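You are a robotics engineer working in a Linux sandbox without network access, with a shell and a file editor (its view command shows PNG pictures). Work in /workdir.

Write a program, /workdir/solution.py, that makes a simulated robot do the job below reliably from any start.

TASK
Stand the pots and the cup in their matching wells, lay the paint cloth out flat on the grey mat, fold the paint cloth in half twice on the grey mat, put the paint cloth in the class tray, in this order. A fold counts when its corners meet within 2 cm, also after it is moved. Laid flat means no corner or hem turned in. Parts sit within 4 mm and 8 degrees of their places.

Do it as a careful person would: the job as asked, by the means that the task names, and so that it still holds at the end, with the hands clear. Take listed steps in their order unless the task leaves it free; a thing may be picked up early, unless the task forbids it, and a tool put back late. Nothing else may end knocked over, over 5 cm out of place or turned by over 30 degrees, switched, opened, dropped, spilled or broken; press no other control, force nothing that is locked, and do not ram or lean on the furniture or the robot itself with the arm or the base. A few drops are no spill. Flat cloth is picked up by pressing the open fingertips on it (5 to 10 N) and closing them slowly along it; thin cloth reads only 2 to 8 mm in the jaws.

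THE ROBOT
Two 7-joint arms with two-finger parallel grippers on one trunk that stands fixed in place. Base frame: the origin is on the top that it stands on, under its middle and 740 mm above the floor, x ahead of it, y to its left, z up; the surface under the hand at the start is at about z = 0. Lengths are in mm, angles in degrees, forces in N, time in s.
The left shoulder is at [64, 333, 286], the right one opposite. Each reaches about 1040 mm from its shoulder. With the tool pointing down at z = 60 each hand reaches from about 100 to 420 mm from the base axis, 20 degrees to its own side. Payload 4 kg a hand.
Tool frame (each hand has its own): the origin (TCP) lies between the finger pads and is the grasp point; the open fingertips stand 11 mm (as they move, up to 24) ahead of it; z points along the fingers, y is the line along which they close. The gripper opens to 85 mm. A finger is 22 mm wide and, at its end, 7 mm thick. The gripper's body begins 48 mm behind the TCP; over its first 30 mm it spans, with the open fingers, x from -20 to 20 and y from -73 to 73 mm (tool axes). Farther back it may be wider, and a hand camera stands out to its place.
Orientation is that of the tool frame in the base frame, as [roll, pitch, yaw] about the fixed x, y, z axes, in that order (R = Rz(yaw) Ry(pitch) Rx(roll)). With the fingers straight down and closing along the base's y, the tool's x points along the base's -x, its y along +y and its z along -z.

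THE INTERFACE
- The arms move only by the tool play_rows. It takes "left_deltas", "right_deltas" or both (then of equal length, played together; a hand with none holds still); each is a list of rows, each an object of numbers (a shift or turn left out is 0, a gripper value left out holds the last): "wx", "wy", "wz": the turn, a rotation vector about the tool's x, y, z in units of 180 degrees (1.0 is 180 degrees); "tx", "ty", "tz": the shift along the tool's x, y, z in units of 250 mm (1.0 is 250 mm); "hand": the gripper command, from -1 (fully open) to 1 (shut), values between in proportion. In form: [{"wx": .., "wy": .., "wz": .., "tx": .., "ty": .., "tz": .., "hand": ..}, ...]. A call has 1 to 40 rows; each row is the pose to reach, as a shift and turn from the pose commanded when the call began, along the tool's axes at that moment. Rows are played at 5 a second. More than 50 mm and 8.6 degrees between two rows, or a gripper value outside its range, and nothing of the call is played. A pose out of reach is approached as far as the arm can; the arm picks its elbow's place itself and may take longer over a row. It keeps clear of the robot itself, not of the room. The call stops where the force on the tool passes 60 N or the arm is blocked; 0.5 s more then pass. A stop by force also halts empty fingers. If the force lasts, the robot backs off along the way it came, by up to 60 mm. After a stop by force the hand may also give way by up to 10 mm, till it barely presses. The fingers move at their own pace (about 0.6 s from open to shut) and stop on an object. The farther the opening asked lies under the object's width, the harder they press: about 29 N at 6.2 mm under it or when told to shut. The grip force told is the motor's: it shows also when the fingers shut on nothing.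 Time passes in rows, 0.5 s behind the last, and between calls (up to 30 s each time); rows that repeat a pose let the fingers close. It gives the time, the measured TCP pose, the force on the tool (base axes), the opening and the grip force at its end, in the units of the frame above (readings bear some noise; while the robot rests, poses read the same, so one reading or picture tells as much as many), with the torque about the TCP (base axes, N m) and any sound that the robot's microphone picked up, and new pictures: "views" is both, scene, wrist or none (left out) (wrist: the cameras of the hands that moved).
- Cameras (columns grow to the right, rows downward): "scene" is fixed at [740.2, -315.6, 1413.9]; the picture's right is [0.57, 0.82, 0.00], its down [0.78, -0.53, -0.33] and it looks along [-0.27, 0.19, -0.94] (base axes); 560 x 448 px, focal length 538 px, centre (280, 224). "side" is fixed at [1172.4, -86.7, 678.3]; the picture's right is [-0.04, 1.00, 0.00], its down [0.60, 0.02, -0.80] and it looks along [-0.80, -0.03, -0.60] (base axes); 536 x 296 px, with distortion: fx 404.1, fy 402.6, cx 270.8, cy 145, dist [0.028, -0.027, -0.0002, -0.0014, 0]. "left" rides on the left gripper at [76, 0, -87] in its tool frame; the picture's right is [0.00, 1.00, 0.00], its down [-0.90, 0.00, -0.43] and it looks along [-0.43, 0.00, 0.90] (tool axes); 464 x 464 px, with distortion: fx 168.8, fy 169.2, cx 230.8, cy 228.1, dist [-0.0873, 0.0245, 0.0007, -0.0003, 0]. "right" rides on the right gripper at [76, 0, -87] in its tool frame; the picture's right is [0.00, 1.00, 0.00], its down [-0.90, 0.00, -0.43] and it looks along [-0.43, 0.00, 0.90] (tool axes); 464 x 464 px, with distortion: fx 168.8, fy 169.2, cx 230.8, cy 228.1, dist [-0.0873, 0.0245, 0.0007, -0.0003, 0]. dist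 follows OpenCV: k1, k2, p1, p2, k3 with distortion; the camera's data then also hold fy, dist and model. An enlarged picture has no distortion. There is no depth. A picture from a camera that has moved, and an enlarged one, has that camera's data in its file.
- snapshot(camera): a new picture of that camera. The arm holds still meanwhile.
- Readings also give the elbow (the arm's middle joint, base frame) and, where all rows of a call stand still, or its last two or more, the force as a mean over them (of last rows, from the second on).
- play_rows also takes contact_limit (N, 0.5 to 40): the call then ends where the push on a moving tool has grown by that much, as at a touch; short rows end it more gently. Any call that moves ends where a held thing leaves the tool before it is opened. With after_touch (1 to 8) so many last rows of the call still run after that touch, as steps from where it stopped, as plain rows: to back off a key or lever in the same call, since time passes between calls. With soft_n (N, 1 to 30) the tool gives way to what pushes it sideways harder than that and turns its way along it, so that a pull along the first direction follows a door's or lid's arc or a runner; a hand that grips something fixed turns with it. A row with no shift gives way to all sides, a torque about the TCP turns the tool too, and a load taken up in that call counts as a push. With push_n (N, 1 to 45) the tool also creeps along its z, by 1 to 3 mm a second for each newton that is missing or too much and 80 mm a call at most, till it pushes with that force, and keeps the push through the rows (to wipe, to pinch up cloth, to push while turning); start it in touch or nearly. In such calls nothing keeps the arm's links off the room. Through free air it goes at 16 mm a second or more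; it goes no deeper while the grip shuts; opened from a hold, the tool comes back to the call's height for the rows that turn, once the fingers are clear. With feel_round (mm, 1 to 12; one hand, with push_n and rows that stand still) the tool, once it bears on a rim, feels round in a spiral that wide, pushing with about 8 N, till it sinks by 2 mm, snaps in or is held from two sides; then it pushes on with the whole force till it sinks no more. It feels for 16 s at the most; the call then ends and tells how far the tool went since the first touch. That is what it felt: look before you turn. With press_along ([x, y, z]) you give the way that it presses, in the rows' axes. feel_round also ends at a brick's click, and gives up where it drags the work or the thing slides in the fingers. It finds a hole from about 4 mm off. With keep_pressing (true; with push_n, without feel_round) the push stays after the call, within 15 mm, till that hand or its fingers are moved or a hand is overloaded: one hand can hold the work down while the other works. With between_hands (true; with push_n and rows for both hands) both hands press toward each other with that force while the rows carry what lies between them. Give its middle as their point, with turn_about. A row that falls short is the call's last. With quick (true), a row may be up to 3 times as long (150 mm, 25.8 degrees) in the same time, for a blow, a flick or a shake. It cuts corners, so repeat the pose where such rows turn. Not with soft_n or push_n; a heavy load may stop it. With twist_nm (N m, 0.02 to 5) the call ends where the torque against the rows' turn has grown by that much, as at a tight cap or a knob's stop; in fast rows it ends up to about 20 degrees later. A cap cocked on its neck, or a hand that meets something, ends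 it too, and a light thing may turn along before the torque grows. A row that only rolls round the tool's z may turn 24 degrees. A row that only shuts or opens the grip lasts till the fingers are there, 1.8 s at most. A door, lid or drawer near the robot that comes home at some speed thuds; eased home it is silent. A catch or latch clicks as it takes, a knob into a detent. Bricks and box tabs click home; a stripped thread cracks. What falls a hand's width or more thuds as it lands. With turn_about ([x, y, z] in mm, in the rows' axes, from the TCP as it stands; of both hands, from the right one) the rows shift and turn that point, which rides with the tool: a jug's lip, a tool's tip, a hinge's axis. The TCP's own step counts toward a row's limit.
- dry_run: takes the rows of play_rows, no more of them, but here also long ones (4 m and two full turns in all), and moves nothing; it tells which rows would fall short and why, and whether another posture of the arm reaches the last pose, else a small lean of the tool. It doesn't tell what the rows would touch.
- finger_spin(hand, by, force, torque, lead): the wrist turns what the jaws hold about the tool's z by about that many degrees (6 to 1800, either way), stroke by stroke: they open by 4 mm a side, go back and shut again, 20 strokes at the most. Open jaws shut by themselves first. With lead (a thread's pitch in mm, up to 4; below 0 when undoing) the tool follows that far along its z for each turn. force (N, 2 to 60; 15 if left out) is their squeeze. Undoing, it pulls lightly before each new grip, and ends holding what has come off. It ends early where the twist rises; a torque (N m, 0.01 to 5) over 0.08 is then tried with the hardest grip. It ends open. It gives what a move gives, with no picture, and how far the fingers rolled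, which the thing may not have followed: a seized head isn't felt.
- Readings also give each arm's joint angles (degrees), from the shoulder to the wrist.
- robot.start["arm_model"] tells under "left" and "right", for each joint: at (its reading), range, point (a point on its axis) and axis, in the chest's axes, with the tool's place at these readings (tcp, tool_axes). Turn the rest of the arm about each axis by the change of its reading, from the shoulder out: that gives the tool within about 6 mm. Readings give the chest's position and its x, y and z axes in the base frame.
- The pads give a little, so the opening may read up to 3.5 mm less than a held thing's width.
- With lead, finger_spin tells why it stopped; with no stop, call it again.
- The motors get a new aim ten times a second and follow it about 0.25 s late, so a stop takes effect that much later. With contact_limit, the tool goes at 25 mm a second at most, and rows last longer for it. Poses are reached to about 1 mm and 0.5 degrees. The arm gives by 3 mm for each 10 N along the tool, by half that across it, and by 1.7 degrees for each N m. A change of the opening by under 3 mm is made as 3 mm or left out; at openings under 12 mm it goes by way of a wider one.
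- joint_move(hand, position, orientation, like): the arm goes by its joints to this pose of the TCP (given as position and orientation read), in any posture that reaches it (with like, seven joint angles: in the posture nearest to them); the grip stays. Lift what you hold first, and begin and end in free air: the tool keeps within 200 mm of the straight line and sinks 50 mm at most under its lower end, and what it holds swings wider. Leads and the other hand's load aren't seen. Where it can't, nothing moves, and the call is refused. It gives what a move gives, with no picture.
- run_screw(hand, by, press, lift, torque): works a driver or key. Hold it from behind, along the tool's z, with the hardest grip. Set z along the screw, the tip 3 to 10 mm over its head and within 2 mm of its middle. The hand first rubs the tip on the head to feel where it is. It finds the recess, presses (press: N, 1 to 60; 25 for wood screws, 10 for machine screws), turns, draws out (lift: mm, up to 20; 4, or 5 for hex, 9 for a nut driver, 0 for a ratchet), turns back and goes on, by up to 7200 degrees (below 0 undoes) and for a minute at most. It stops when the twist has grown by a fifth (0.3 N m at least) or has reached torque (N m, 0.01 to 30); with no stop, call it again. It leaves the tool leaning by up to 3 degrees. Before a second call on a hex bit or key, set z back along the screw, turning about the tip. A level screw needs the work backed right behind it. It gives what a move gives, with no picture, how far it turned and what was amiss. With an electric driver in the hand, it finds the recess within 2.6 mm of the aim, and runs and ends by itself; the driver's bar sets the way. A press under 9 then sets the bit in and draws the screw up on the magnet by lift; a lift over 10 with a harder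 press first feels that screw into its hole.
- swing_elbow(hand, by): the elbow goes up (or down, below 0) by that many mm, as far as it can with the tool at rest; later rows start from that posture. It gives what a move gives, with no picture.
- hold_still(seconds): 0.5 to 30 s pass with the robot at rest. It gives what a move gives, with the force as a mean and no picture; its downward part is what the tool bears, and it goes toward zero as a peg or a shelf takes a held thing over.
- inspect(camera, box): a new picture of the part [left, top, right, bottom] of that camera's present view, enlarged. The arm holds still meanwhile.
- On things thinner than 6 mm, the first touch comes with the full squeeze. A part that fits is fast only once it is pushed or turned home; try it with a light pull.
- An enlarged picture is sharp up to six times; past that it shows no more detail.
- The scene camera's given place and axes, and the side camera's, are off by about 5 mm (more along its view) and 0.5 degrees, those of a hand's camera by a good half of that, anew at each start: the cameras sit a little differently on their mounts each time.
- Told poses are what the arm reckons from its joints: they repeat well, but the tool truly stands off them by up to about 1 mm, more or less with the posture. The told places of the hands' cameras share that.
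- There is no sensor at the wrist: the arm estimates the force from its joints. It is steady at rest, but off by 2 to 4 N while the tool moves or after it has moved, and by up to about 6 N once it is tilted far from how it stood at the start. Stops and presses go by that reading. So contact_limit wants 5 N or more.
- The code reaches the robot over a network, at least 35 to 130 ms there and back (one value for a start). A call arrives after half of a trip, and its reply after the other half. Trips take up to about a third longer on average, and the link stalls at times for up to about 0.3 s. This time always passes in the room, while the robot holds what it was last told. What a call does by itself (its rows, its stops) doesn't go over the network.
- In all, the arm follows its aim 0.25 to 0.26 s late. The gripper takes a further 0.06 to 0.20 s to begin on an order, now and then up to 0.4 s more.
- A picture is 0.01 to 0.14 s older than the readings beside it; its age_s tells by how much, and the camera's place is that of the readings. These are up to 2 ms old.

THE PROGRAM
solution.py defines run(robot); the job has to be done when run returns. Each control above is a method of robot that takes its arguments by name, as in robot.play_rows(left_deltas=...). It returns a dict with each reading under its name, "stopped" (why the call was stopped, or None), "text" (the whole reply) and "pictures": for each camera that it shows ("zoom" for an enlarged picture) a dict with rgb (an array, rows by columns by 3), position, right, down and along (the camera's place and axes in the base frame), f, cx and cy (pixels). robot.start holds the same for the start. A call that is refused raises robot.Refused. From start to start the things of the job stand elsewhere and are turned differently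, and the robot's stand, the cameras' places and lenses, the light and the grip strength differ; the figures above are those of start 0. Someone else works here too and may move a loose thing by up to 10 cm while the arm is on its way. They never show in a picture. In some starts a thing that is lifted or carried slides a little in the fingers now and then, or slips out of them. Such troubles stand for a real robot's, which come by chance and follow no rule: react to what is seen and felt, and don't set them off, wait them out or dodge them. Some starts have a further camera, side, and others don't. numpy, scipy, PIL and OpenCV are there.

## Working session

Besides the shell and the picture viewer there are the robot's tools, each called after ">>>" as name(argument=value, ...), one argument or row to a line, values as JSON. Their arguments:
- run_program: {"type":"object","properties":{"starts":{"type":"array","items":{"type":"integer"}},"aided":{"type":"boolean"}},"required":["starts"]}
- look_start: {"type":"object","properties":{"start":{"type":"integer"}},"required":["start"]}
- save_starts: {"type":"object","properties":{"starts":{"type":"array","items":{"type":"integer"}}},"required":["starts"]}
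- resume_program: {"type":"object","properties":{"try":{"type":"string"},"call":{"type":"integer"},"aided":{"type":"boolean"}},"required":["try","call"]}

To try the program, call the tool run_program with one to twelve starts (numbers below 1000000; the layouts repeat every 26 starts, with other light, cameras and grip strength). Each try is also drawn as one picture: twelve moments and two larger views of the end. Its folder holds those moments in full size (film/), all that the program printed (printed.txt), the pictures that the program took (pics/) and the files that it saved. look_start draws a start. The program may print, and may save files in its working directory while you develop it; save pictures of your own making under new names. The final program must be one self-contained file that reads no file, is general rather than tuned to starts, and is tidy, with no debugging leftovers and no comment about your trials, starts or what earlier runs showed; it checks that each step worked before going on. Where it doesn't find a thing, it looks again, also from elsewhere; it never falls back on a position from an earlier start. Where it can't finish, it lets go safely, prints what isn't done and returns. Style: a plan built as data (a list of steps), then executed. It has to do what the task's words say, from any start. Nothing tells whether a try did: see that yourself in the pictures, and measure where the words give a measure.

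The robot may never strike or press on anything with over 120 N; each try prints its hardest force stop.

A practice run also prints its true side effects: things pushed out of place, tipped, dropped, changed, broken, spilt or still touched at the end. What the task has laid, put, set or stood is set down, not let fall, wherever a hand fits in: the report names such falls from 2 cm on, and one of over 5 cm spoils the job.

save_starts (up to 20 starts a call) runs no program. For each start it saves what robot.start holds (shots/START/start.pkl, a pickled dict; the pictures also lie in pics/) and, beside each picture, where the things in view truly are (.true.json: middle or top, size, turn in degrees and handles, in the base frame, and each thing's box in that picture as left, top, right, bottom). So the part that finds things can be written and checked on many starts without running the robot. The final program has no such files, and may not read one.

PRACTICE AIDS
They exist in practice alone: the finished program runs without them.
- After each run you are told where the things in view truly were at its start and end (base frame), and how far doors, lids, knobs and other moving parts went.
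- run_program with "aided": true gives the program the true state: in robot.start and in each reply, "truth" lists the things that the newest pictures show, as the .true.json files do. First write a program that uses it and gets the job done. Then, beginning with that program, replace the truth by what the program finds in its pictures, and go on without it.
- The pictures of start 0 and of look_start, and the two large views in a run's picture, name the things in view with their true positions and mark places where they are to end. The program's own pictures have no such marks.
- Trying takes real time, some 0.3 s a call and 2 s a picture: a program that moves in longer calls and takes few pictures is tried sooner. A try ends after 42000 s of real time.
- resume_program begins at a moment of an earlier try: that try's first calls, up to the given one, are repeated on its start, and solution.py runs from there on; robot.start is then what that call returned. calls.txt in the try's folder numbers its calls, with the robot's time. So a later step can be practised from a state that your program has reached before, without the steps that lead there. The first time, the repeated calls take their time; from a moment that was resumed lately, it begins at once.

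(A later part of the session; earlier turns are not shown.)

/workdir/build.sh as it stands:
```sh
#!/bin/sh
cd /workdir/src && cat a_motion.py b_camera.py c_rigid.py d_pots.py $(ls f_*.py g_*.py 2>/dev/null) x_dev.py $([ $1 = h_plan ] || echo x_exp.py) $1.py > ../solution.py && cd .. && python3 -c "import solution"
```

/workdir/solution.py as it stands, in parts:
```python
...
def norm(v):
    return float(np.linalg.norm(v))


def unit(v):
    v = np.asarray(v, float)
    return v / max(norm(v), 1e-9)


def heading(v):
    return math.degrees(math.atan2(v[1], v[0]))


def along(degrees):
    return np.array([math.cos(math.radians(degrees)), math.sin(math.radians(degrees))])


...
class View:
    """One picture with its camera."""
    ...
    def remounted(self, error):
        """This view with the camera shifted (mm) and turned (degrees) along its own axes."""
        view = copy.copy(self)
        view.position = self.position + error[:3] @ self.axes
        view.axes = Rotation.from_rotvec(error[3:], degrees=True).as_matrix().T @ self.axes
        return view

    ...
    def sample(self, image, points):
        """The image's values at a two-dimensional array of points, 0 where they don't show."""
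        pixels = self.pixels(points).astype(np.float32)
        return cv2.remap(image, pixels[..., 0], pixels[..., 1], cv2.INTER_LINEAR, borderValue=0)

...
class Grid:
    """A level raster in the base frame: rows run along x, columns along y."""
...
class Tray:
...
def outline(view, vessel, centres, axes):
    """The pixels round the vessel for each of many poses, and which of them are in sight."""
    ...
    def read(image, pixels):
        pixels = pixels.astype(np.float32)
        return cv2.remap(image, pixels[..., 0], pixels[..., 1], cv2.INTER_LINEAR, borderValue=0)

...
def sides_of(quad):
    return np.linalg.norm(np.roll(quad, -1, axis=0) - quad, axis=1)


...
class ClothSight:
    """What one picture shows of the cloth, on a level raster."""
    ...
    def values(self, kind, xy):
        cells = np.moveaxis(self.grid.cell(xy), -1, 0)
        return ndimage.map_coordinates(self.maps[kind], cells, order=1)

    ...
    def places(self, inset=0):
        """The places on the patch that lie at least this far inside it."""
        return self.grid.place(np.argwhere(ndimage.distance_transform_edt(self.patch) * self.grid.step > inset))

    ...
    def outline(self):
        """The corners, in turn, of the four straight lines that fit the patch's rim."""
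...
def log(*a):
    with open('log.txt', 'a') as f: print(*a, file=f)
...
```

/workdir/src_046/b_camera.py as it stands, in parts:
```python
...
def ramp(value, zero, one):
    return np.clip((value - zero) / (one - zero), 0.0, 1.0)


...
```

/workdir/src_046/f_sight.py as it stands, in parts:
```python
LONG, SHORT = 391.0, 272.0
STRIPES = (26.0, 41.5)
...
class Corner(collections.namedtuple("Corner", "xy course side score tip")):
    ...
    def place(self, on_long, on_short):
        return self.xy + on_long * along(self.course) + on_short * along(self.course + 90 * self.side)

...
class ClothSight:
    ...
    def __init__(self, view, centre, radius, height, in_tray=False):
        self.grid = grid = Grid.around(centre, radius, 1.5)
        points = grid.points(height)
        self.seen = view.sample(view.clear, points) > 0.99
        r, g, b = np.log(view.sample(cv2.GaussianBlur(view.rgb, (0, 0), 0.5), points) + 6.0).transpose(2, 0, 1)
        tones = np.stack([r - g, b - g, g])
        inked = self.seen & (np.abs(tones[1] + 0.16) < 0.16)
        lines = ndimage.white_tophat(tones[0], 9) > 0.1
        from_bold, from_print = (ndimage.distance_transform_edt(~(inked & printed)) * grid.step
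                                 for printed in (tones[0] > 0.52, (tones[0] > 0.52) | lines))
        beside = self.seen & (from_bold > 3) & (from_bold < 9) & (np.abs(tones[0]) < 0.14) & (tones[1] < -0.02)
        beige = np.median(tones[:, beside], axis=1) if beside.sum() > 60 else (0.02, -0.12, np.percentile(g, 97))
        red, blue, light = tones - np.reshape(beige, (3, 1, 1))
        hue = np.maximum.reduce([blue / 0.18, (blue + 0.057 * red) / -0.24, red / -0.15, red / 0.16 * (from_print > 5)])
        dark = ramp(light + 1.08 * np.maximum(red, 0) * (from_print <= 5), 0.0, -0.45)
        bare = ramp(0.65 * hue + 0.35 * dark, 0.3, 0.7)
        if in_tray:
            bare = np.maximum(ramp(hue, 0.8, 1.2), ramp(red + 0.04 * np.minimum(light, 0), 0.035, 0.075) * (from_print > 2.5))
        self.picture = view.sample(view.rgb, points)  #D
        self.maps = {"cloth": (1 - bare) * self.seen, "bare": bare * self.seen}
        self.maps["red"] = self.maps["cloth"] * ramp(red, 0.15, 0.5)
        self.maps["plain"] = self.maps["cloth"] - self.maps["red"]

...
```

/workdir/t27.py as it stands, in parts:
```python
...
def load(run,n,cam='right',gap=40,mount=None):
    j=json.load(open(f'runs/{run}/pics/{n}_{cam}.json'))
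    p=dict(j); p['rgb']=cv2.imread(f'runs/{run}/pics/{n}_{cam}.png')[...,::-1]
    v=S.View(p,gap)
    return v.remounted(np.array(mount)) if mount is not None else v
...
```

```bash
cd /workdir && grep -n "log(" src/d_pots.py | head -20; grep -n "calib\|error" runs/047_start132/log.txt | head -3; cat > t34.py <<'E'
import sys,re,glob,json,pickle,cv2,numpy as np
import solution as S
S.log=lambda *a:None
def samples(run):
    """(name, view, true corners, logged excess) for each look at a twice-folded cloth"""
    for f in sorted(glob.glob(f'runs/{run}_*/log.txt')):
        d=f[:-8]; s=d.split('start')[1]; L=open(f).read().split('\n')
        Z=[(p,json.load(open(p))) for p in sorted(glob.glob(d+'/pics/*_zoom.json'),key=lambda p:int(p.split('/')[-1].split('_')[0]))]
        Z=[(p,j) for p,j in Z if j['position'][2]<900 and j['position'][0]<1100]
        mount=np.zeros(6); k=0; n=0
        for i,l in enumerate(L):
            m=re.search(r'mount.*?(\[[^\]]*\])',l)
            if m:
                try: mount=np.array([float(x) for x in re.findall(r'-?[\d.]+',m[1])])
                except Exception: pass
            if l.startswith('SIGHT'):
                hand=l.split()[2]; pos=None
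                for b in L[i::-1]:
                    m=re.search(hand[0]+r':(\[.*?\])',b)
                    if m and b.startswith('     .'): pos=np.array(eval(m[1])); break
                for kk in range(k,len(Z)):
                    if abs(np.linalg.norm(np.array(Z[kk][1]['position'])-pos)-115.5)<5: k=kk+1; z=Z[kk]; break
                else: z=None
                m=re.search(r"\('(.*?)'",l); C=np.array(eval(m[1])) if m else None
            if l.startswith('FOLDED'):
                ex=[float(x) for x in re.search(r'\[(.*?)\]',l)[1].split()]
                if z and C is not None and max(np.linalg.norm(a-b) for a in C for b in C)<150 and min(ex)>-100:
                    p=dict(z[1]); p['rgb']=cv2.imread(z[0][:-4]+'png')[...,::-1]
                    yield f'{s}:{n}',S.View(p,85).remounted(mount if len(mount)==6 else np.zeros(6)),C,ex
                n+=1
if __name__=='__main__':
    out=[]
    for run in sys.argv[1:]:
        for name,v,C,ex in samples(run):
            tray=C[:,1].mean()<-60 and C[:,2].min()>5
            c=C[:,:2].mean(0)+((60,-95) if tray else (-95,-65))
            sg=S.ClothSight(v,c,210,10 if tray else 4,tray)
            print(name,tray,ex,np.sort(S.sides_of(sg.outline())).round(1)-[136,136,195.5,195.5])
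            out.append((run+'/'+name,v,C,tray))
    pickle.dump(out,open('v/stacks.pkl','wb'))
E
python3 t34.py 047
```

```text
134:            log("survey", vessel.name, place, round(sure, 2), true_xy(rig, vessel))  #D
158:                log("tray", tray.centre.round(2), round(tray.yaw, 2), tray.paints, mount.round(2), miss)  #D
173:                log("  tray check", len(dots), (tray.dots() - self.tray.dots())[[0, 4], :2].round(1).tolist())  #D
183:        log("  dots", np.round(misses, 2))  #D
278:            log("  try", hand, round(hold.grasp.yaw), hold.tilt, round(hold.slope), hold.depth, goal, round(_, 1))  #D
294:        log("  sight", vessel.name, round(sure, 2), seen.centre.round(1), round(seen.score, 2), true_xy(self.rig, vessel))  #D
318:        log("  examine", vessel.name, len(views), lie, true_xy(self.rig, vessel))  #D
359:        log("  insert height", round(height, 2))  #D
363:            log("  felt", round(rig.pose(hand).p[2] - floor.p[2], 1))  #D
372:            log("  over goal", goal.point.round(1), true_xy(rig, hold.vessel))  #D
378:                log("  insert failed")  #D
385:        log("  DROPPED")  #D
394:        log("  seated?", vessel.name, (lie.centre - centre)[:2].round(1), round(lie.score, 2), round(stands_out(view, self.tray, vessel), 2), true_xy(self.rig, vessel))  #D
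431:                    log("STOOD", vessel.name, self.rig.now["t"])  #D
131:1 False [2.6, 6.8, 2.9, 8.4] [1.4 2.2 5.2 7.1]
131:2 True [4.7, 7.4, 1.7, 6.7] [1.2 3.8 4.7 5.9]
132:1 False [1.1, 3.8, 14.1, 9.0] [ 3.6 17.   7.9 12.6]
132:2 True [9.7, 14.0, 0.9, 3.5] [ 2.6 13.4  6.5 18.3]
135:1 False [6.7, 6.2, 14.2, 32.5] [ 8.4 14.   6.5 33. ]
137:1 False [-0.8, 1.7, 9.3, 9.1] [ 2.1 13.1  6.7 14.1]
137:2 True [12.7, 7.2, -3.1, 2.3] [ 0.7 16.1  7.6 11.9]
137:3 True [15.2, 11.5, -0.1, 6.3] [ 0.8 15.9  7.8 12.2]
138:1 False [0.6, 7.3, 7.8, 7.0] [-0.6  6.1  4.8  5.4]
138:2 True [6.3, 6.8, -0.1, 5.2] [-1.9  5.9  2.6  5.2]
143:1 False [-4.1, 1.8, 33.6, 27.2] [-2.3 34.5  3.5 27.8]
145:1 False [0.0, 5.1, 12.7, 11.5] [ 2.3 15.2  8.4 14.9]
145:2 True [26.5, 15.7, 33.5, 7.2] [28.4 36.   8.2 20.9]
145:3 True [41.3, 21.6, -0.8, 9.6] [14.  34.7  9.5 19.7]
147:1 False [1.9, 14.4, 38.7, 2.0] [ 0.8 37.4 -0.2 13.2]
150:1 False [0.2, 3.6, 5.5, 8.1] [ 1.8  7.4  6.4 10.9]
150:2 True [9.9, 10.4, -2.6, 1.2] [ 0.6 10.9  3.5 13.1]
153:1 False [1.1, 5.0, 6.8, 8.7] [-0.1  5.6  3.   7.2]
153:2 True [22.2, 12.5, -1.4, 2.8] [-2.6 20.9  1.6 10.8]
153:3 True [25.7, 17.8, 1.2, 4.7] [-2.2 20.5  0.8 10.7]
154:1 False [2.0, 6.2, 2.6, 6.0] [0.2 0.6 3.1 3.3]
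154:2 True [4.0, 8.3, -1.0, 1.8] [-3.6  2.7 -1.1  5.5]
154:4 False [-0.3, 3.9, 5.0, 17.2] [-2.4  3.7  1.6 13.5]
```

```bash
cd /workdir && grep -h "^tray" runs/047_start132/log.txt; python3 - <<'E'
import re
s=open('t34.py').read()
s=s.replace("m=re.search(r'mount.*?(\\[[^\\]]*\\])',l)","m=re.match(r\"tray .*'\\] (\\[[^\\]]*\\])\",l)")
s=s.replace("if abs(np.linalg.norm(np.array(Z[kk][1]['position'])-pos)-115.5)<5:","if abs(np.linalg.norm(np.array(Z[kk][1]['position'])-pos)-115.5)<0.8+abs(OFF-115.5)*0 if False else abs(np.linalg.norm(np.array(Z[kk][1]['position'])-pos)-115.5)<5:") if False else s
open('t34.py','w').write(s)
E
python3 t34.py 047
```

```text
tray [ 495.88 -260.76] 0.23 ['black', 'blue', 'red', 'yellow', 'white'] [-1.07  2.48  7.6  -0.06  0.06 -0.02] 0.1627119429944628
131:1 False [2.6, 6.8, 2.9, 8.4] [2.8 2.9 6.5 8.5]
131:2 True [4.7, 7.4, 1.7, 6.7] [2.5 4.6 4.8 7.7]
132:1 False [1.1, 3.8, 14.1, 9.0] [ 0.9 14.5  3.9  9.1]
132:2 True [9.7, 14.0, 0.9, 3.5] [ 0.1 10.2  3.1 14.3]
135:1 False [6.7, 6.2, 14.2, 32.5] [ 7.9 13.6  6.  32.6]
137:1 False [-0.8, 1.7, 9.3, 9.1] [-1.2  9.4  2.2  8.9]
137:2 True [12.7, 7.2, -3.1, 2.3] [-3.  12.3  2.7  7.2]
137:3 True [15.2, 11.5, -0.1, 6.3] [-2.8 12.   2.8  7.7]
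138:1 False [0.6, 7.3, 7.8, 7.0] [0.4 8.  7.  7.3]
138:2 True [6.3, 6.8, -0.1, 5.2] [-0.8  7.5  6.1  6.2]
143:1 False [-4.1, 1.8, 33.6, 27.2] [-3.3 33.3  1.6 27.2]
145:1 False [0.0, 5.1, 12.7, 11.5] [-0.2 12.9  4.7 11.7]
145:2 True [26.5, 15.7, 33.5, 7.2] [11.2 32.2  5.5 16.5]
145:3 True [41.3, 21.6, -0.8, 9.6] [ 4.9 33.8  5.5 17.2]
147:1 False [1.9, 14.4, 38.7, 2.0] [ 2.5 38.1  1.8 14.1]
150:1 False [0.2, 3.6, 5.5, 8.1] [-0.7  6.5  1.7 10. ]
150:2 True [9.9, 10.4, -2.6, 1.2] [-1.5  8.6  0.7 10. ]
153:1 False [1.1, 5.0, 6.8, 8.7] [1.  7.  4.9 8.6]
153:2 True [22.2, 12.5, -1.4, 2.8] [-1.  22.4  4.3 12.3]
153:3 True [25.7, 17.8, 1.2, 4.7] [-1.7 22.6  3.8 12.3]
154:1 False [2.0, 6.2, 2.6, 6.0] [1.9 2.9 5.9 6.1]
154:2 True [4.0, 8.3, -1.0, 1.8] [-0.3  5.5  1.3  8.5]
154:4 False [-0.3, 3.9, 5.0, 17.2] [-0.2  5.4  4.3 16.5]
```

```bash
cd /workdir && cat > t35.py <<'E'
import sys,pickle,numpy as np,solution as S
from solution import *
for name,v,C,tray in pickle.load(open('v/stacks.pkl','rb')):
    c=C[:,:2].mean(0)+((60,-95) if tray else (-95,-65))
    sg=S.ClothSight(v,c,210,10 if tray else 4,tray); q=sg.outline(); d=np.array([0,1.]) if tray else np.array([1.,0])
    q=min((np.roll(q,k,axis=0) for k in range(4)),key=lambda q:(q[:2]@d).sum())
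    ax=np.array([unit(q[3]-q[0]+q[2]-q[1]),[0,0]]); ax[1]=along(heading(ax[0])-90)
    P=sg.places(); red=sg.values('red',P)>0.5; a,w=((P-q[0])@ax.T).T
    far=a>110; w0=np.percentile(w[far],0.2); wide=np.percentile(w[a>a.max()-50],99.8)-np.percentile(w[a>a.max()-50],0.2)+1.5-136
    strip=far&(w<w0+35)
    out=np.percentile(a[strip],99.8)+.75-195.5; sh=np.sort(a[strip&red])[3]+45-195.5
    band=far&red&(w>w0+25)&(w<w0+75); k=np.polyfit(w[band],a[band],1); T=np.polyval(k,w0)+33.75-195.5
    o=np.argsort(-C[:,2]); L=(C[o,:2]-q[0])@ax.T-(195.5,0); L[:,0]-=L[:,0].max()-out; L[:,1]-=L[:,1].min()
    true=max(norm(p-r) for p in C[:,:2] for r in C[:,:2])
    print('%-9s %s out %5.1f short %5.1f T %5.1f wide %5.1f | est %4.1f true %4.1f'%(name[4:],'tray' if tray else 'mat ',out,sh,T,wide,np.hypot(out-min(sh,3-T),max(wide,0)),true),L.round().astype(int).tolist())
E
python3 t35.py
```

```text
131:1     mat  out   9.1 short   8.1 T   7.1 wide   4.2 | est 13.8 true 11.2 [[9, 2], [9, 3], [-2, 0], [8, 6]]
131:2     tray out   7.7 short   5.1 T   5.3 wide   7.0 | est 12.2 true  8.6 [[8, 2], [8, 1], [1, 0], [8, 5]]
132:1     mat  out   8.2 short  -2.1 T   7.3 wide  13.2 | est 18.1 true 18.4 [[-3, 0], [7, 11], [8, 12], [-9, 6]]
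132:2     tray out  11.1 short  -6.1 T  -6.7 wide  12.0 | est 21.0 true 25.5 [[-6, 0], [3, 6], [11, 18], [0, 10]]
135:1     mat  out  26.1 short  -5.4 T   4.3 wide  11.6 | est 33.6 true 44.2 [[1, 5], [26, 28], [-8, 0], [-9, 3]]
137:1     mat  out  10.1 short   2.1 T   9.2 wide   8.8 | est 18.5 true 12.2 [[9, 7], [10, 8], [10, 7], [0, 0]]
137:2     tray out   8.2 short  -0.3 T  -0.2 wide  12.6 | est 15.1 true 13.9 [[0, 11], [8, 12], [7, 4], [2, 0]]
137:3     tray out   8.9 short   0.1 T   0.2 wide  12.2 | est 15.0 true 13.9 [[1, 11], [9, 12], [8, 4], [2, 0]]
138:1     mat  out   8.5 short  -2.5 T   7.1 wide   9.9 | est 16.0 true 17.2 [[8, 7], [7, 7], [-5, 0], [8, 11]]
138:2     tray out   7.4 short   5.3 T   5.1 wide   9.4 | est 13.3 true 13.5 [[6, 5], [7, 6], [-3, 0], [7, 9]]
143:1     mat  out   4.9 short -15.0 T   5.6 wide  26.0 | est 32.7 true 55.6 [[5, 40], [-31, 6], [-34, 0], [-13, 24]]
145:1     mat  out  11.9 short   4.3 T   2.7 wide  13.7 | est 18.0 true 14.8 [[0, 0], [11, 10], [12, 9], [1, 10]]
145:2     tray out -15.1 short -22.0 T -23.2 wide  30.4 | est 31.2 true 45.3 [[-49, 0], [-15, 30], [-15, 28], [-24, 29]]
145:3     tray out -15.4 short -21.9 T -22.7 wide  30.6 | est 31.2 true 45.3 [[-49, 0], [-15, 30], [-15, 28], [-24, 29]]
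147:1     mat  out   3.6 short   1.5 T   0.1 wide  33.6 | est 33.7 true 54.6 [[-18, 0], [4, 50], [-17, 3], [-20, 28]]
150:1     mat  out   9.5 short   8.5 T   5.7 wide   6.6 | est 13.9 true 11.7 [[9, 6], [9, 6], [-1, 0], [6, 2]]
150:2     tray out   9.9 short  -1.9 T  -6.3 wide   8.7 | est 14.6 true 12.0 [[-2, 7], [10, 8], [8, 1], [2, 0]]
153:1     mat  out   9.3 short   3.9 T   3.2 wide   8.1 | est 12.5 true 14.3 [[4, 0], [9, 8], [-5, 12], [7, 8]]
153:2     tray out   9.8 short  -8.7 T -10.0 wide  24.8 | est 30.9 true 29.0 [[10, 21], [8, 19], [0, 22], [-11, 0]]
153:3     tray out   9.8 short  -9.8 T -10.3 wide  22.1 | est 29.5 true 29.0 [[10, 21], [8, 19], [0, 22], [-11, 0]]
154:1     mat  out   7.4 short   6.4 T   5.3 wide   3.9 | est 10.5 true  9.2 [[6, 3], [7, 3], [1, 0], [6, 8]]
154:2     tray out   7.8 short   2.4 T   2.3 wide   6.4 | est  9.5 true  7.2 [[2, 2], [8, 3], [7, 6], [3, 0]]
154:4     mat  out  15.7 short   1.0 T   4.9 wide   8.8 | est 19.7 true 38.6 [[2, 12], [16, 23], [13, 19], [-15, 0]]
```

```bash
cd /workdir && cat > t36.py <<'E'
import sys,pickle,numpy as np,solution as S
from solution import *
ims=[]
for name,v,C,tray in pickle.load(open('v/stacks.pkl','rb')):
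    if name[4:] not in ('154:4','132:1','132:2','138:1','150:1','150:2','131:2','153:1','145:1','137:1','154:2','138:2'): continue
    c=C[:,:2].mean(0)+((60,-95) if tray else (-95,-65))
    sg=S.ClothSight(v,c,210,10 if tray else 4,tray); q=sg.outline(); d=np.array([0,1.]) if tray else np.array([1.,0])
    q=min((np.roll(q,k,axis=0) for k in range(4)),key=lambda q:(q[:2]@d).sum())
    ax=np.array([unit(q[3]-q[0]+q[2]-q[1]),[0,0]]); ax[1]=along(heading(ax[0])-90)
    g=Grid((110,-25),(225,45),0.3); P=q[0]+np.stack([g.x,g.y],-1)@ax
    im=v.sample(v.rgb,np.dstack([P,np.full(g.x.shape,10. if tray else 4.)])); r=sg.values('red',P)
    im=np.clip(im*1.2,0,255).astype(np.uint8)[::-1,:,::-1].copy(); cv2.putText(im,name[4:],(5,20),0,0.7,(255,255,255),2)
    ims.append(im)
cv2.imwrite('v/a.png',np.vstack([np.hstack(ims[i:i+6]) for i in range(0,len(ims)-5,6)] + ([np.hstack(ims[6:]+[ims[0]*0]*(12-len(ims)))] if 6<len(ims)<12 else [])))
E
python3 t36.py
```

```text
(no output)
```

View /workdir/v/a.png

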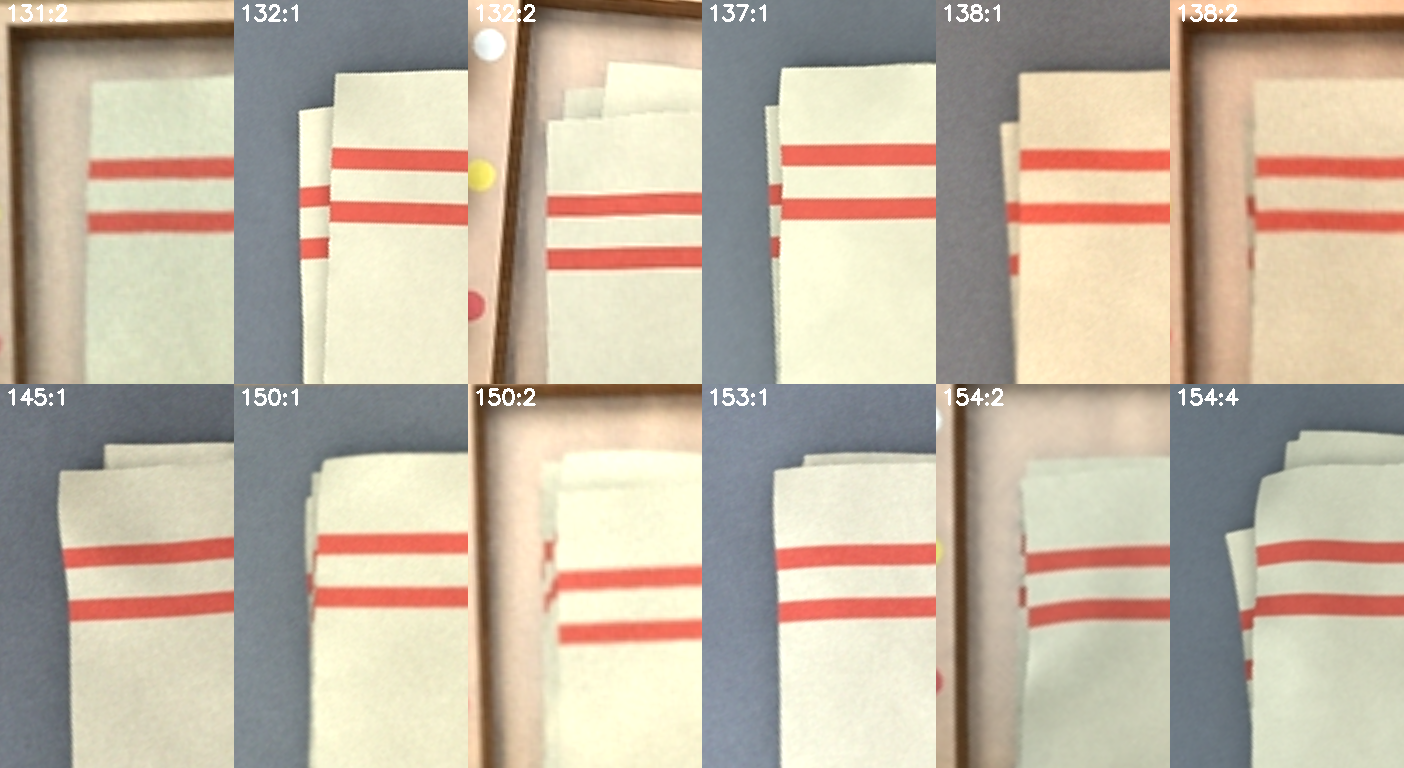

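```bash
cd /workdir && python3 - <<'E'
s=open('src/f_sight.py').read()
new='''
    def mismatch(self, quad):
        """How far apart the corners of a twice folded cloth lie, whose outline ends with its open corner.

        Layers that stick out make steps there. The top layer's stripes tell its length, and so that of the bottom
        layer, which is the rest of the same sheet."""
        course = heading(quad[2] + quad[3] - quad[0] - quad[1])
        places = self.grid.place(np.argwhere(ndimage.binary_dilation(self.patch, iterations=3) & (self.maps["cloth"] > 0.5)))
        places = places[(places - quad[0]) @ along(course) > 110]
        ahead, inward = (places - quad[0]) @ along(course) - LONG / 2, (places - quad[3]) @ along(course - 90)
        steps = places[[np.argmax(ahead - 0.25 * inward), np.argmax(0.25 * ahead - inward)]]
        stripes = (self.values("red", places) > 0.5) & (inward > 25) & (inward < 75)
        if stripes.sum() < 100:
            return math.inf
        top = np.polyfit(inward[stripes], ahead[stripes], 1)[1] + np.mean(STRIPES)
        lengthwise = ahead[inward < 35].max() - min(top, 3 - top)
        sideways = max(np.ptp(inward[ahead > ahead.max() - 50]) - SHORT / 2 - 1, 0)
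        self.parts = np.round([norm(steps[0] - steps[1]), lengthwise, sideways, top], 1)  #D
        return max(norm(steps[0] - steps[1]), math.hypot(lengthwise, sideways))


Mat = '''
s=s.replace('\n\nMat = ',new,1)
open('src/f_sight.py','w').write(s)
E
./build.sh e24f; cat > t35.py <<'E'
import sys,pickle,numpy as np,solution as S
from solution import *
for name,v,C,tray in pickle.load(open('v/stacks.pkl','rb')):
    c=C[:,:2].mean(0)+((60,-95) if tray else (-95,-65))
    sg=S.ClothSight(v,c,210,10 if tray else 4,tray); q=sg.outline(); d=np.array([0,1.]) if tray else np.array([1.,0])
    q=min((np.roll(q,k,axis=0) for k in range(4)),key=lambda q:(q[:2]@d).sum())
    m=sg.mismatch(q); true=max(norm(p-r) for p in C[:,:2] for r in C[:,:2])
    print('%-9s %s'%(name[4:],'tray' if tray else 'mat '),sg.parts,'est %4.1f true %4.1f  %+.1f'%(m,true,m-true))
E
python3 t35.py; sed -n '/def outline/,/^Mat/p' src/f_sight.py | tail -30 | head -12
```

```text
131:1     mat  [ 2.1 13.3  3.   7.1] est 13.6 true 11.2  +2.4
131:2     tray [14.2 10.1  6.7  4.6] est 14.2 true  8.6  +5.5
132:1     mat  [18.1 13.1 11.8  8.4] est 18.1 true 18.4  -0.4
132:2     tray [31.9 17.8 14.3 -6.9] est 31.9 true 25.5  +6.4
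135:1     mat  [44.7 28.8 10.7  3.3] est 44.7 true 44.2  +0.5
137:1     mat  [15.4 15.4  7.4  8.9] est 17.1 true 12.2  +4.9
137:2     tray [16.2  7.8 11.7  0.6] est 16.2 true 13.9  +2.3
137:3     tray [11.7  8.3 11.7  0.4] est 14.4 true 13.9  +0.5
138:1     mat  [19.5 12.1  9.6  7.1] est 19.5 true 17.2  +2.3
138:2     tray [12.1  9.6  9.   4.9] est 13.1 true 13.5  -0.3
143:1     mat  [54.6  6.2 25.8  5.6] est 54.6 true 55.6  -1.0
145:1     mat  [17.1 11.4 12.9  2.9] est 17.2 true 14.8  +2.4
145:2     tray [ 91.9  34.5  29.6 -20.3] est 91.9 true 45.3  +46.6
145:3     tray [ 89.   32.   29.8 -19.9] est 89.0 true 45.3  +43.7
147:1     mat  [55.2  3.3 34.1 -0.4] est 55.2 true 54.6  +0.5
150:1     mat  [14.2 12.1  4.3  6.3] est 14.2 true 11.7  +2.5
150:2     tray [ 8.7 16.5  8.4 -6.1] est 18.5 true 12.0  +6.5
153:1     mat  [12.9  8.9  6.9  3.1] est 12.9 true 14.3  -1.4
153:2     tray [43.6 19.8 28.  -9.5] est 43.6 true 29.0  +14.6
153:3     tray [ 44.7  19.5  26.6 -10.2] est 44.7 true 29.0  +15.7
154:1     mat  [ 3.4 10.2  2.1  5.7] est 10.4 true  9.2  +1.2
154:2     tray [6.7 8.  5.4 2.6] est  9.7 true  7.2  +2.5
154:4     mat  [38.3 16.7  9.2  4.3] est 38.3 true 38.6  -0.3
                way = unit(b - a)
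                on, off = (rim - a) @ way, (rim - a) @ (-way[1], way[0])
                near = rim[(np.abs(off) < reach) & (on > 12) & (on < norm(b - a) - 12)]
                fit = cv2.fitLine(near, cv2.DIST_HUBER, 0, 0.01, 0.01).ravel() if len(near) > 20 else (*way, *a)
                lines.append(cross((fit[2], fit[3], 1), (fit[2] + fit[0], fit[3] + fit[1], 1)))
            meets = np.array([cross(lines[k - 1], lines[k]) for k in range(4)], float)
            quad = meets[:, :2] / meets[:, 2:]
        return quad + [unit(xy - quad.mean(axis=0)) for xy in quad]

    def mismatch(self, quad):
        """How far apart the corners of a twice folded cloth lie, whose outline ends with its open corner.
```

```bash
cd /workdir && cat > t37.py <<'E'
import sys,pickle,numpy as np,solution as S
from solution import *
ims=[]
for name,v,C,tray in pickle.load(open('v/stacks.pkl','rb')):
    if not tray or name[4:] in ('145:3','153:3','137:3'): continue
    c=C[:,:2].mean(0)+(60,-95)
    sg=S.ClothSight(v,c,170,10,tray)
    im=np.clip(sg.picture,0,255).astype(np.uint8)[...,::-1]; m=np.dstack([255*sg.maps['cloth'],255*sg.maps['cloth'],255*sg.patch]).astype(np.uint8)
    im=np.vstack([im[40:190,25:205][::-1,::-1],m[40:190,25:205][::-1,::-1]]); im=cv2.resize(im,None,fx=2,fy=2,interpolation=cv2.INTER_NEAREST); cv2.putText(im,name[4:],(5,20),0,0.7,(255,255,255),2)
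    ims.append(im)
while len(ims)%4: ims.append(ims[0]*0)
cv2.imwrite('v/a.png',np.vstack([np.hstack(ims[i:i+4]) for i in range(0,len(ims),4)]))
E
python3 t37.py
```

```text
(no output)
```

View /workdir/v/a.png

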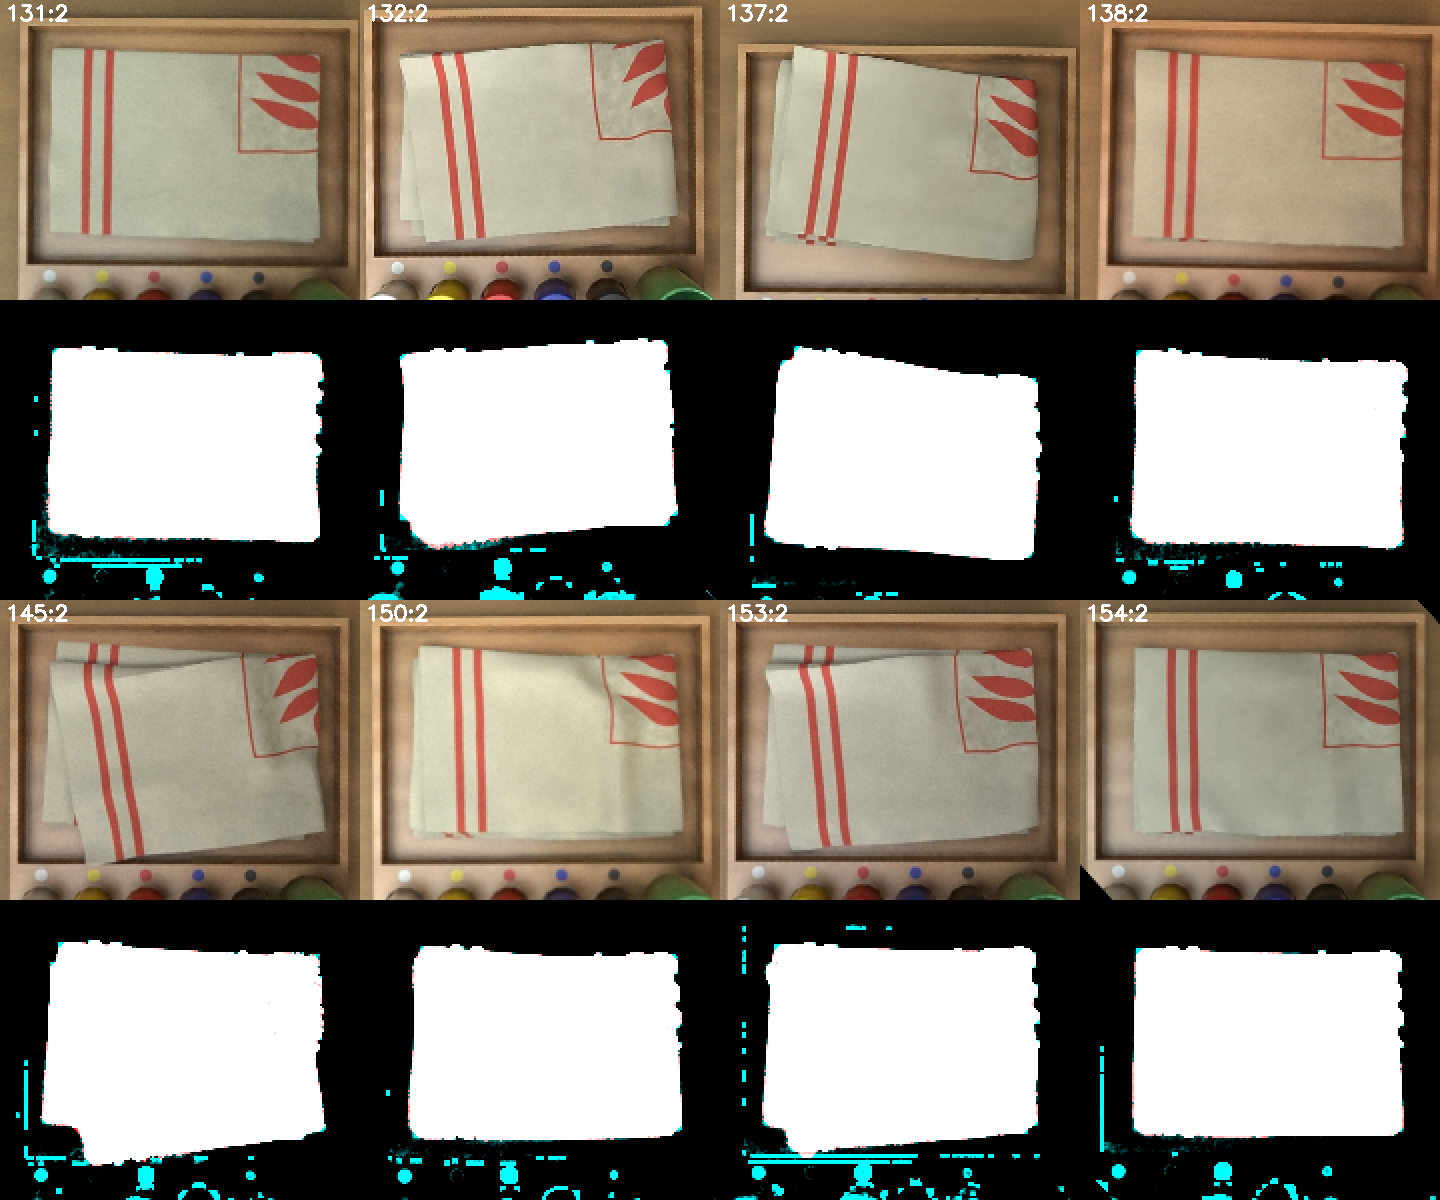

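```bash
cd /workdir && cat > t38.py <<'E'
import sys,pickle,numpy as np,solution as S
from solution import *
for name,v,C,tray in pickle.load(open('v/stacks.pkl','rb')):
    if not tray or name[4:] in ('145:3','153:3','137:3'): continue
    c=C[:,:2].mean(0)+(60,-95)
    sg=S.ClothSight(v,c,170,10,tray); r,g,b=np.log(sg.picture+6.).transpose(2,0,1); red=r-g; blue=b-g
    din=ndimage.distance_transform_edt(sg.patch)*1.5; dout=ndimage.distance_transform_edt(~sg.patch)*1.5
    plain=(din>3)&~ndimage.binary_dilation(sg.maps['red']>0.1,iterations=3); near=np.hypot(sg.grid.x-C[:,0].mean(),sg.grid.y-C[:,1].mean())<35
    m=np.median(red[plain]); mb=np.median(blue[plain]); mg=np.median(g[plain]); fl=(dout>2)&(dout<9)
    P=lambda x,q:np.percentile(x,q).round(3).tolist()
    print(name,'cloth',P(red[plain]-m,[1,50,99]),'near',P(red[plain&near]-m,[1,50,99]),'floor',P(red[fl]-m,[1,10,50]),'near',P(red[fl&near]-m,[1,10,50]),'blue',P(blue[fl&near]-mb,[10,50,90]),'light',P(g[fl&near]-mg,[10,50,90]))
E
python3 t38.py
```

```text
047/131:2 cloth [-0.025, 0.0, 0.023] near [-0.025, -0.009, 0.014] floor [0.068, 0.084, 0.19] near [0.064, 0.07, 0.083] blue [-0.002, 0.019, 0.032] light [-0.487, -0.104, -0.065]
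047/132:2 cloth [-0.014, 0.0, 0.02] near [-0.015, -0.003, 0.05] floor [0.069, 0.095, 0.201] near [0.039, 0.078, 0.097] blue [-0.329, -0.0, 0.018] light [-1.193, -0.124, -0.029]
047/137:2 cloth [-0.017, 0.0, 0.021] near [-0.019, -0.01, 0.0] floor [0.083, 0.103, 0.191] near [0.069, 0.086, 0.1] blue [-0.022, -0.004, 0.01] light [-0.365, -0.08, 0.024]
047/138:2 cloth [-0.023, 0.0, 0.021] near [-0.024, -0.013, 0.005] floor [0.066, 0.082, 0.2] near [0.058, 0.07, 0.082] blue [-0.016, 0.012, 0.026] light [-0.241, -0.116, -0.061]
047/145:2 cloth [-0.02, 0.0, 0.035] near [-0.022, -0.007, 0.01] floor [0.063, 0.099, 0.199] near [0.058, 0.081, 0.096] blue [-0.019, 0.007, 0.023] light [-0.427, -0.103, -0.024]
047/150:2 cloth [-0.022, 0.0, 0.03] near [-0.023, -0.013, 0.001] floor [0.071, 0.085, 0.189] near [0.053, 0.077, 0.086] blue [0.003, 0.016, 0.027] light [-0.129, -0.081, -0.053]
047/153:2 cloth [-0.02, 0.0, 0.027] near [-0.022, -0.005, 0.011] floor [0.077, 0.101, 0.192] near [0.066, 0.082, 0.096] blue [-0.131, 0.003, 0.023] light [-0.723, -0.048, 0.004]
047/154:2 cloth [-0.02, 0.0, 0.021] near [-0.021, -0.012, -0.002] floor [0.071, 0.083, 0.2] near [0.063, 0.075, 0.083] blue [0.004, 0.017, 0.029] light [-0.018, 0.026, 0.065]
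```

```bash
cd /workdir && python3 - <<'E'
s=open('src/f_sight.py').read()
s=s.replace("ramp(red + 0.04 * np.minimum(light, 0), 0.035, 0.075) * (from_print > 2.5))","ramp(red + 0.04 * np.minimum(light, 0), 0.02, 0.055) * (from_print > 2.5))")
s=s.replace("""        places = self.grid.place(np.argwhere(ndimage.binary_dilation(self.patch, iterations=3) & (self.maps["cloth"] > 0.5)))
""","""        sharp = ndimage.binary_opening(self.patch | (self.maps["cloth"] > 0.5), np.ones((3, 3)))
        places = self.grid.place(np.argwhere(sharp & ndimage.binary_dilation(self.patch, iterations=3)))
""")
open('src/f_sight.py','w').write(s)
E
./build.sh e24f; python3 t35.py
```

```text
131:1     mat  [ 0.  13.3  3.   7.1] est 13.6 true 11.2  +2.4
131:2     tray [2.1 6.5 6.7 4. ] est  9.4 true  8.6  +0.8
132:1     mat  [18.1 13.1 11.8  8.4] est 18.1 true 18.4  -0.4
132:2     tray [36.1 17.7  8.5 -7.8] est 36.1 true 25.5  +10.6
135:1     mat  [42.6 27.3 10.7  3.3] est 42.6 true 44.2  -1.6
137:1     mat  [15.4 15.4  7.4  8.9] est 17.1 true 12.2  +4.9
137:2     tray [ 8.7  7.4 11.8 -0.8] est 13.9 true 13.9  -0.0
137:3     tray [ 7.5  7.9 11.7 -1.5] est 14.1 true 13.9  +0.2
138:1     mat  [17.6 12.1  8.5  7.1] est 17.6 true 17.2  +0.4
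138:2     tray [13.8  7.4  8.4  4.2] est 13.8 true 13.5  +0.4
143:1     mat  [54.6  6.2 25.8  5.6] est 54.6 true 55.6  -1.0
145:1     mat  [17.1 11.4 12.9  2.9] est 17.2 true 14.8  +2.4
145:2     tray [ 50.   13.2  30.6 -22.4] est 50.0 true 45.3  +4.6
145:3     tray [ 43.5  18.5  29.3 -21.7] est 43.5 true 45.3  -1.8
147:1     mat  [55.2  3.3 34.1 -0.4] est 55.2 true 54.6  +0.5
150:1     mat  [14.2 12.1  4.3  6.3] est 14.2 true 11.7  +2.5
150:2     tray [ 8.1 14.6  8.4 -5.9] est 16.9 true 12.0  +4.8
153:1     mat  [12.9  8.9  6.9  3.1] est 12.9 true 14.3  -1.4
153:2     tray [ 38.2  19.5  24.8 -10.3] est 38.2 true 29.0  +9.2
153:3     tray [ 39.6  20.   22.1 -11.1] est 39.6 true 29.0  +10.6
154:1     mat  [ 3.4 10.2  2.1  5.7] est 10.4 true  9.2  +1.2
154:2     tray [7.5 5.8 5.4 0.9] est  7.9 true  7.2  +0.7
154:4     mat  [36.3 16.7  8.2  4.3] est 36.3 true 38.6  -2.3
```

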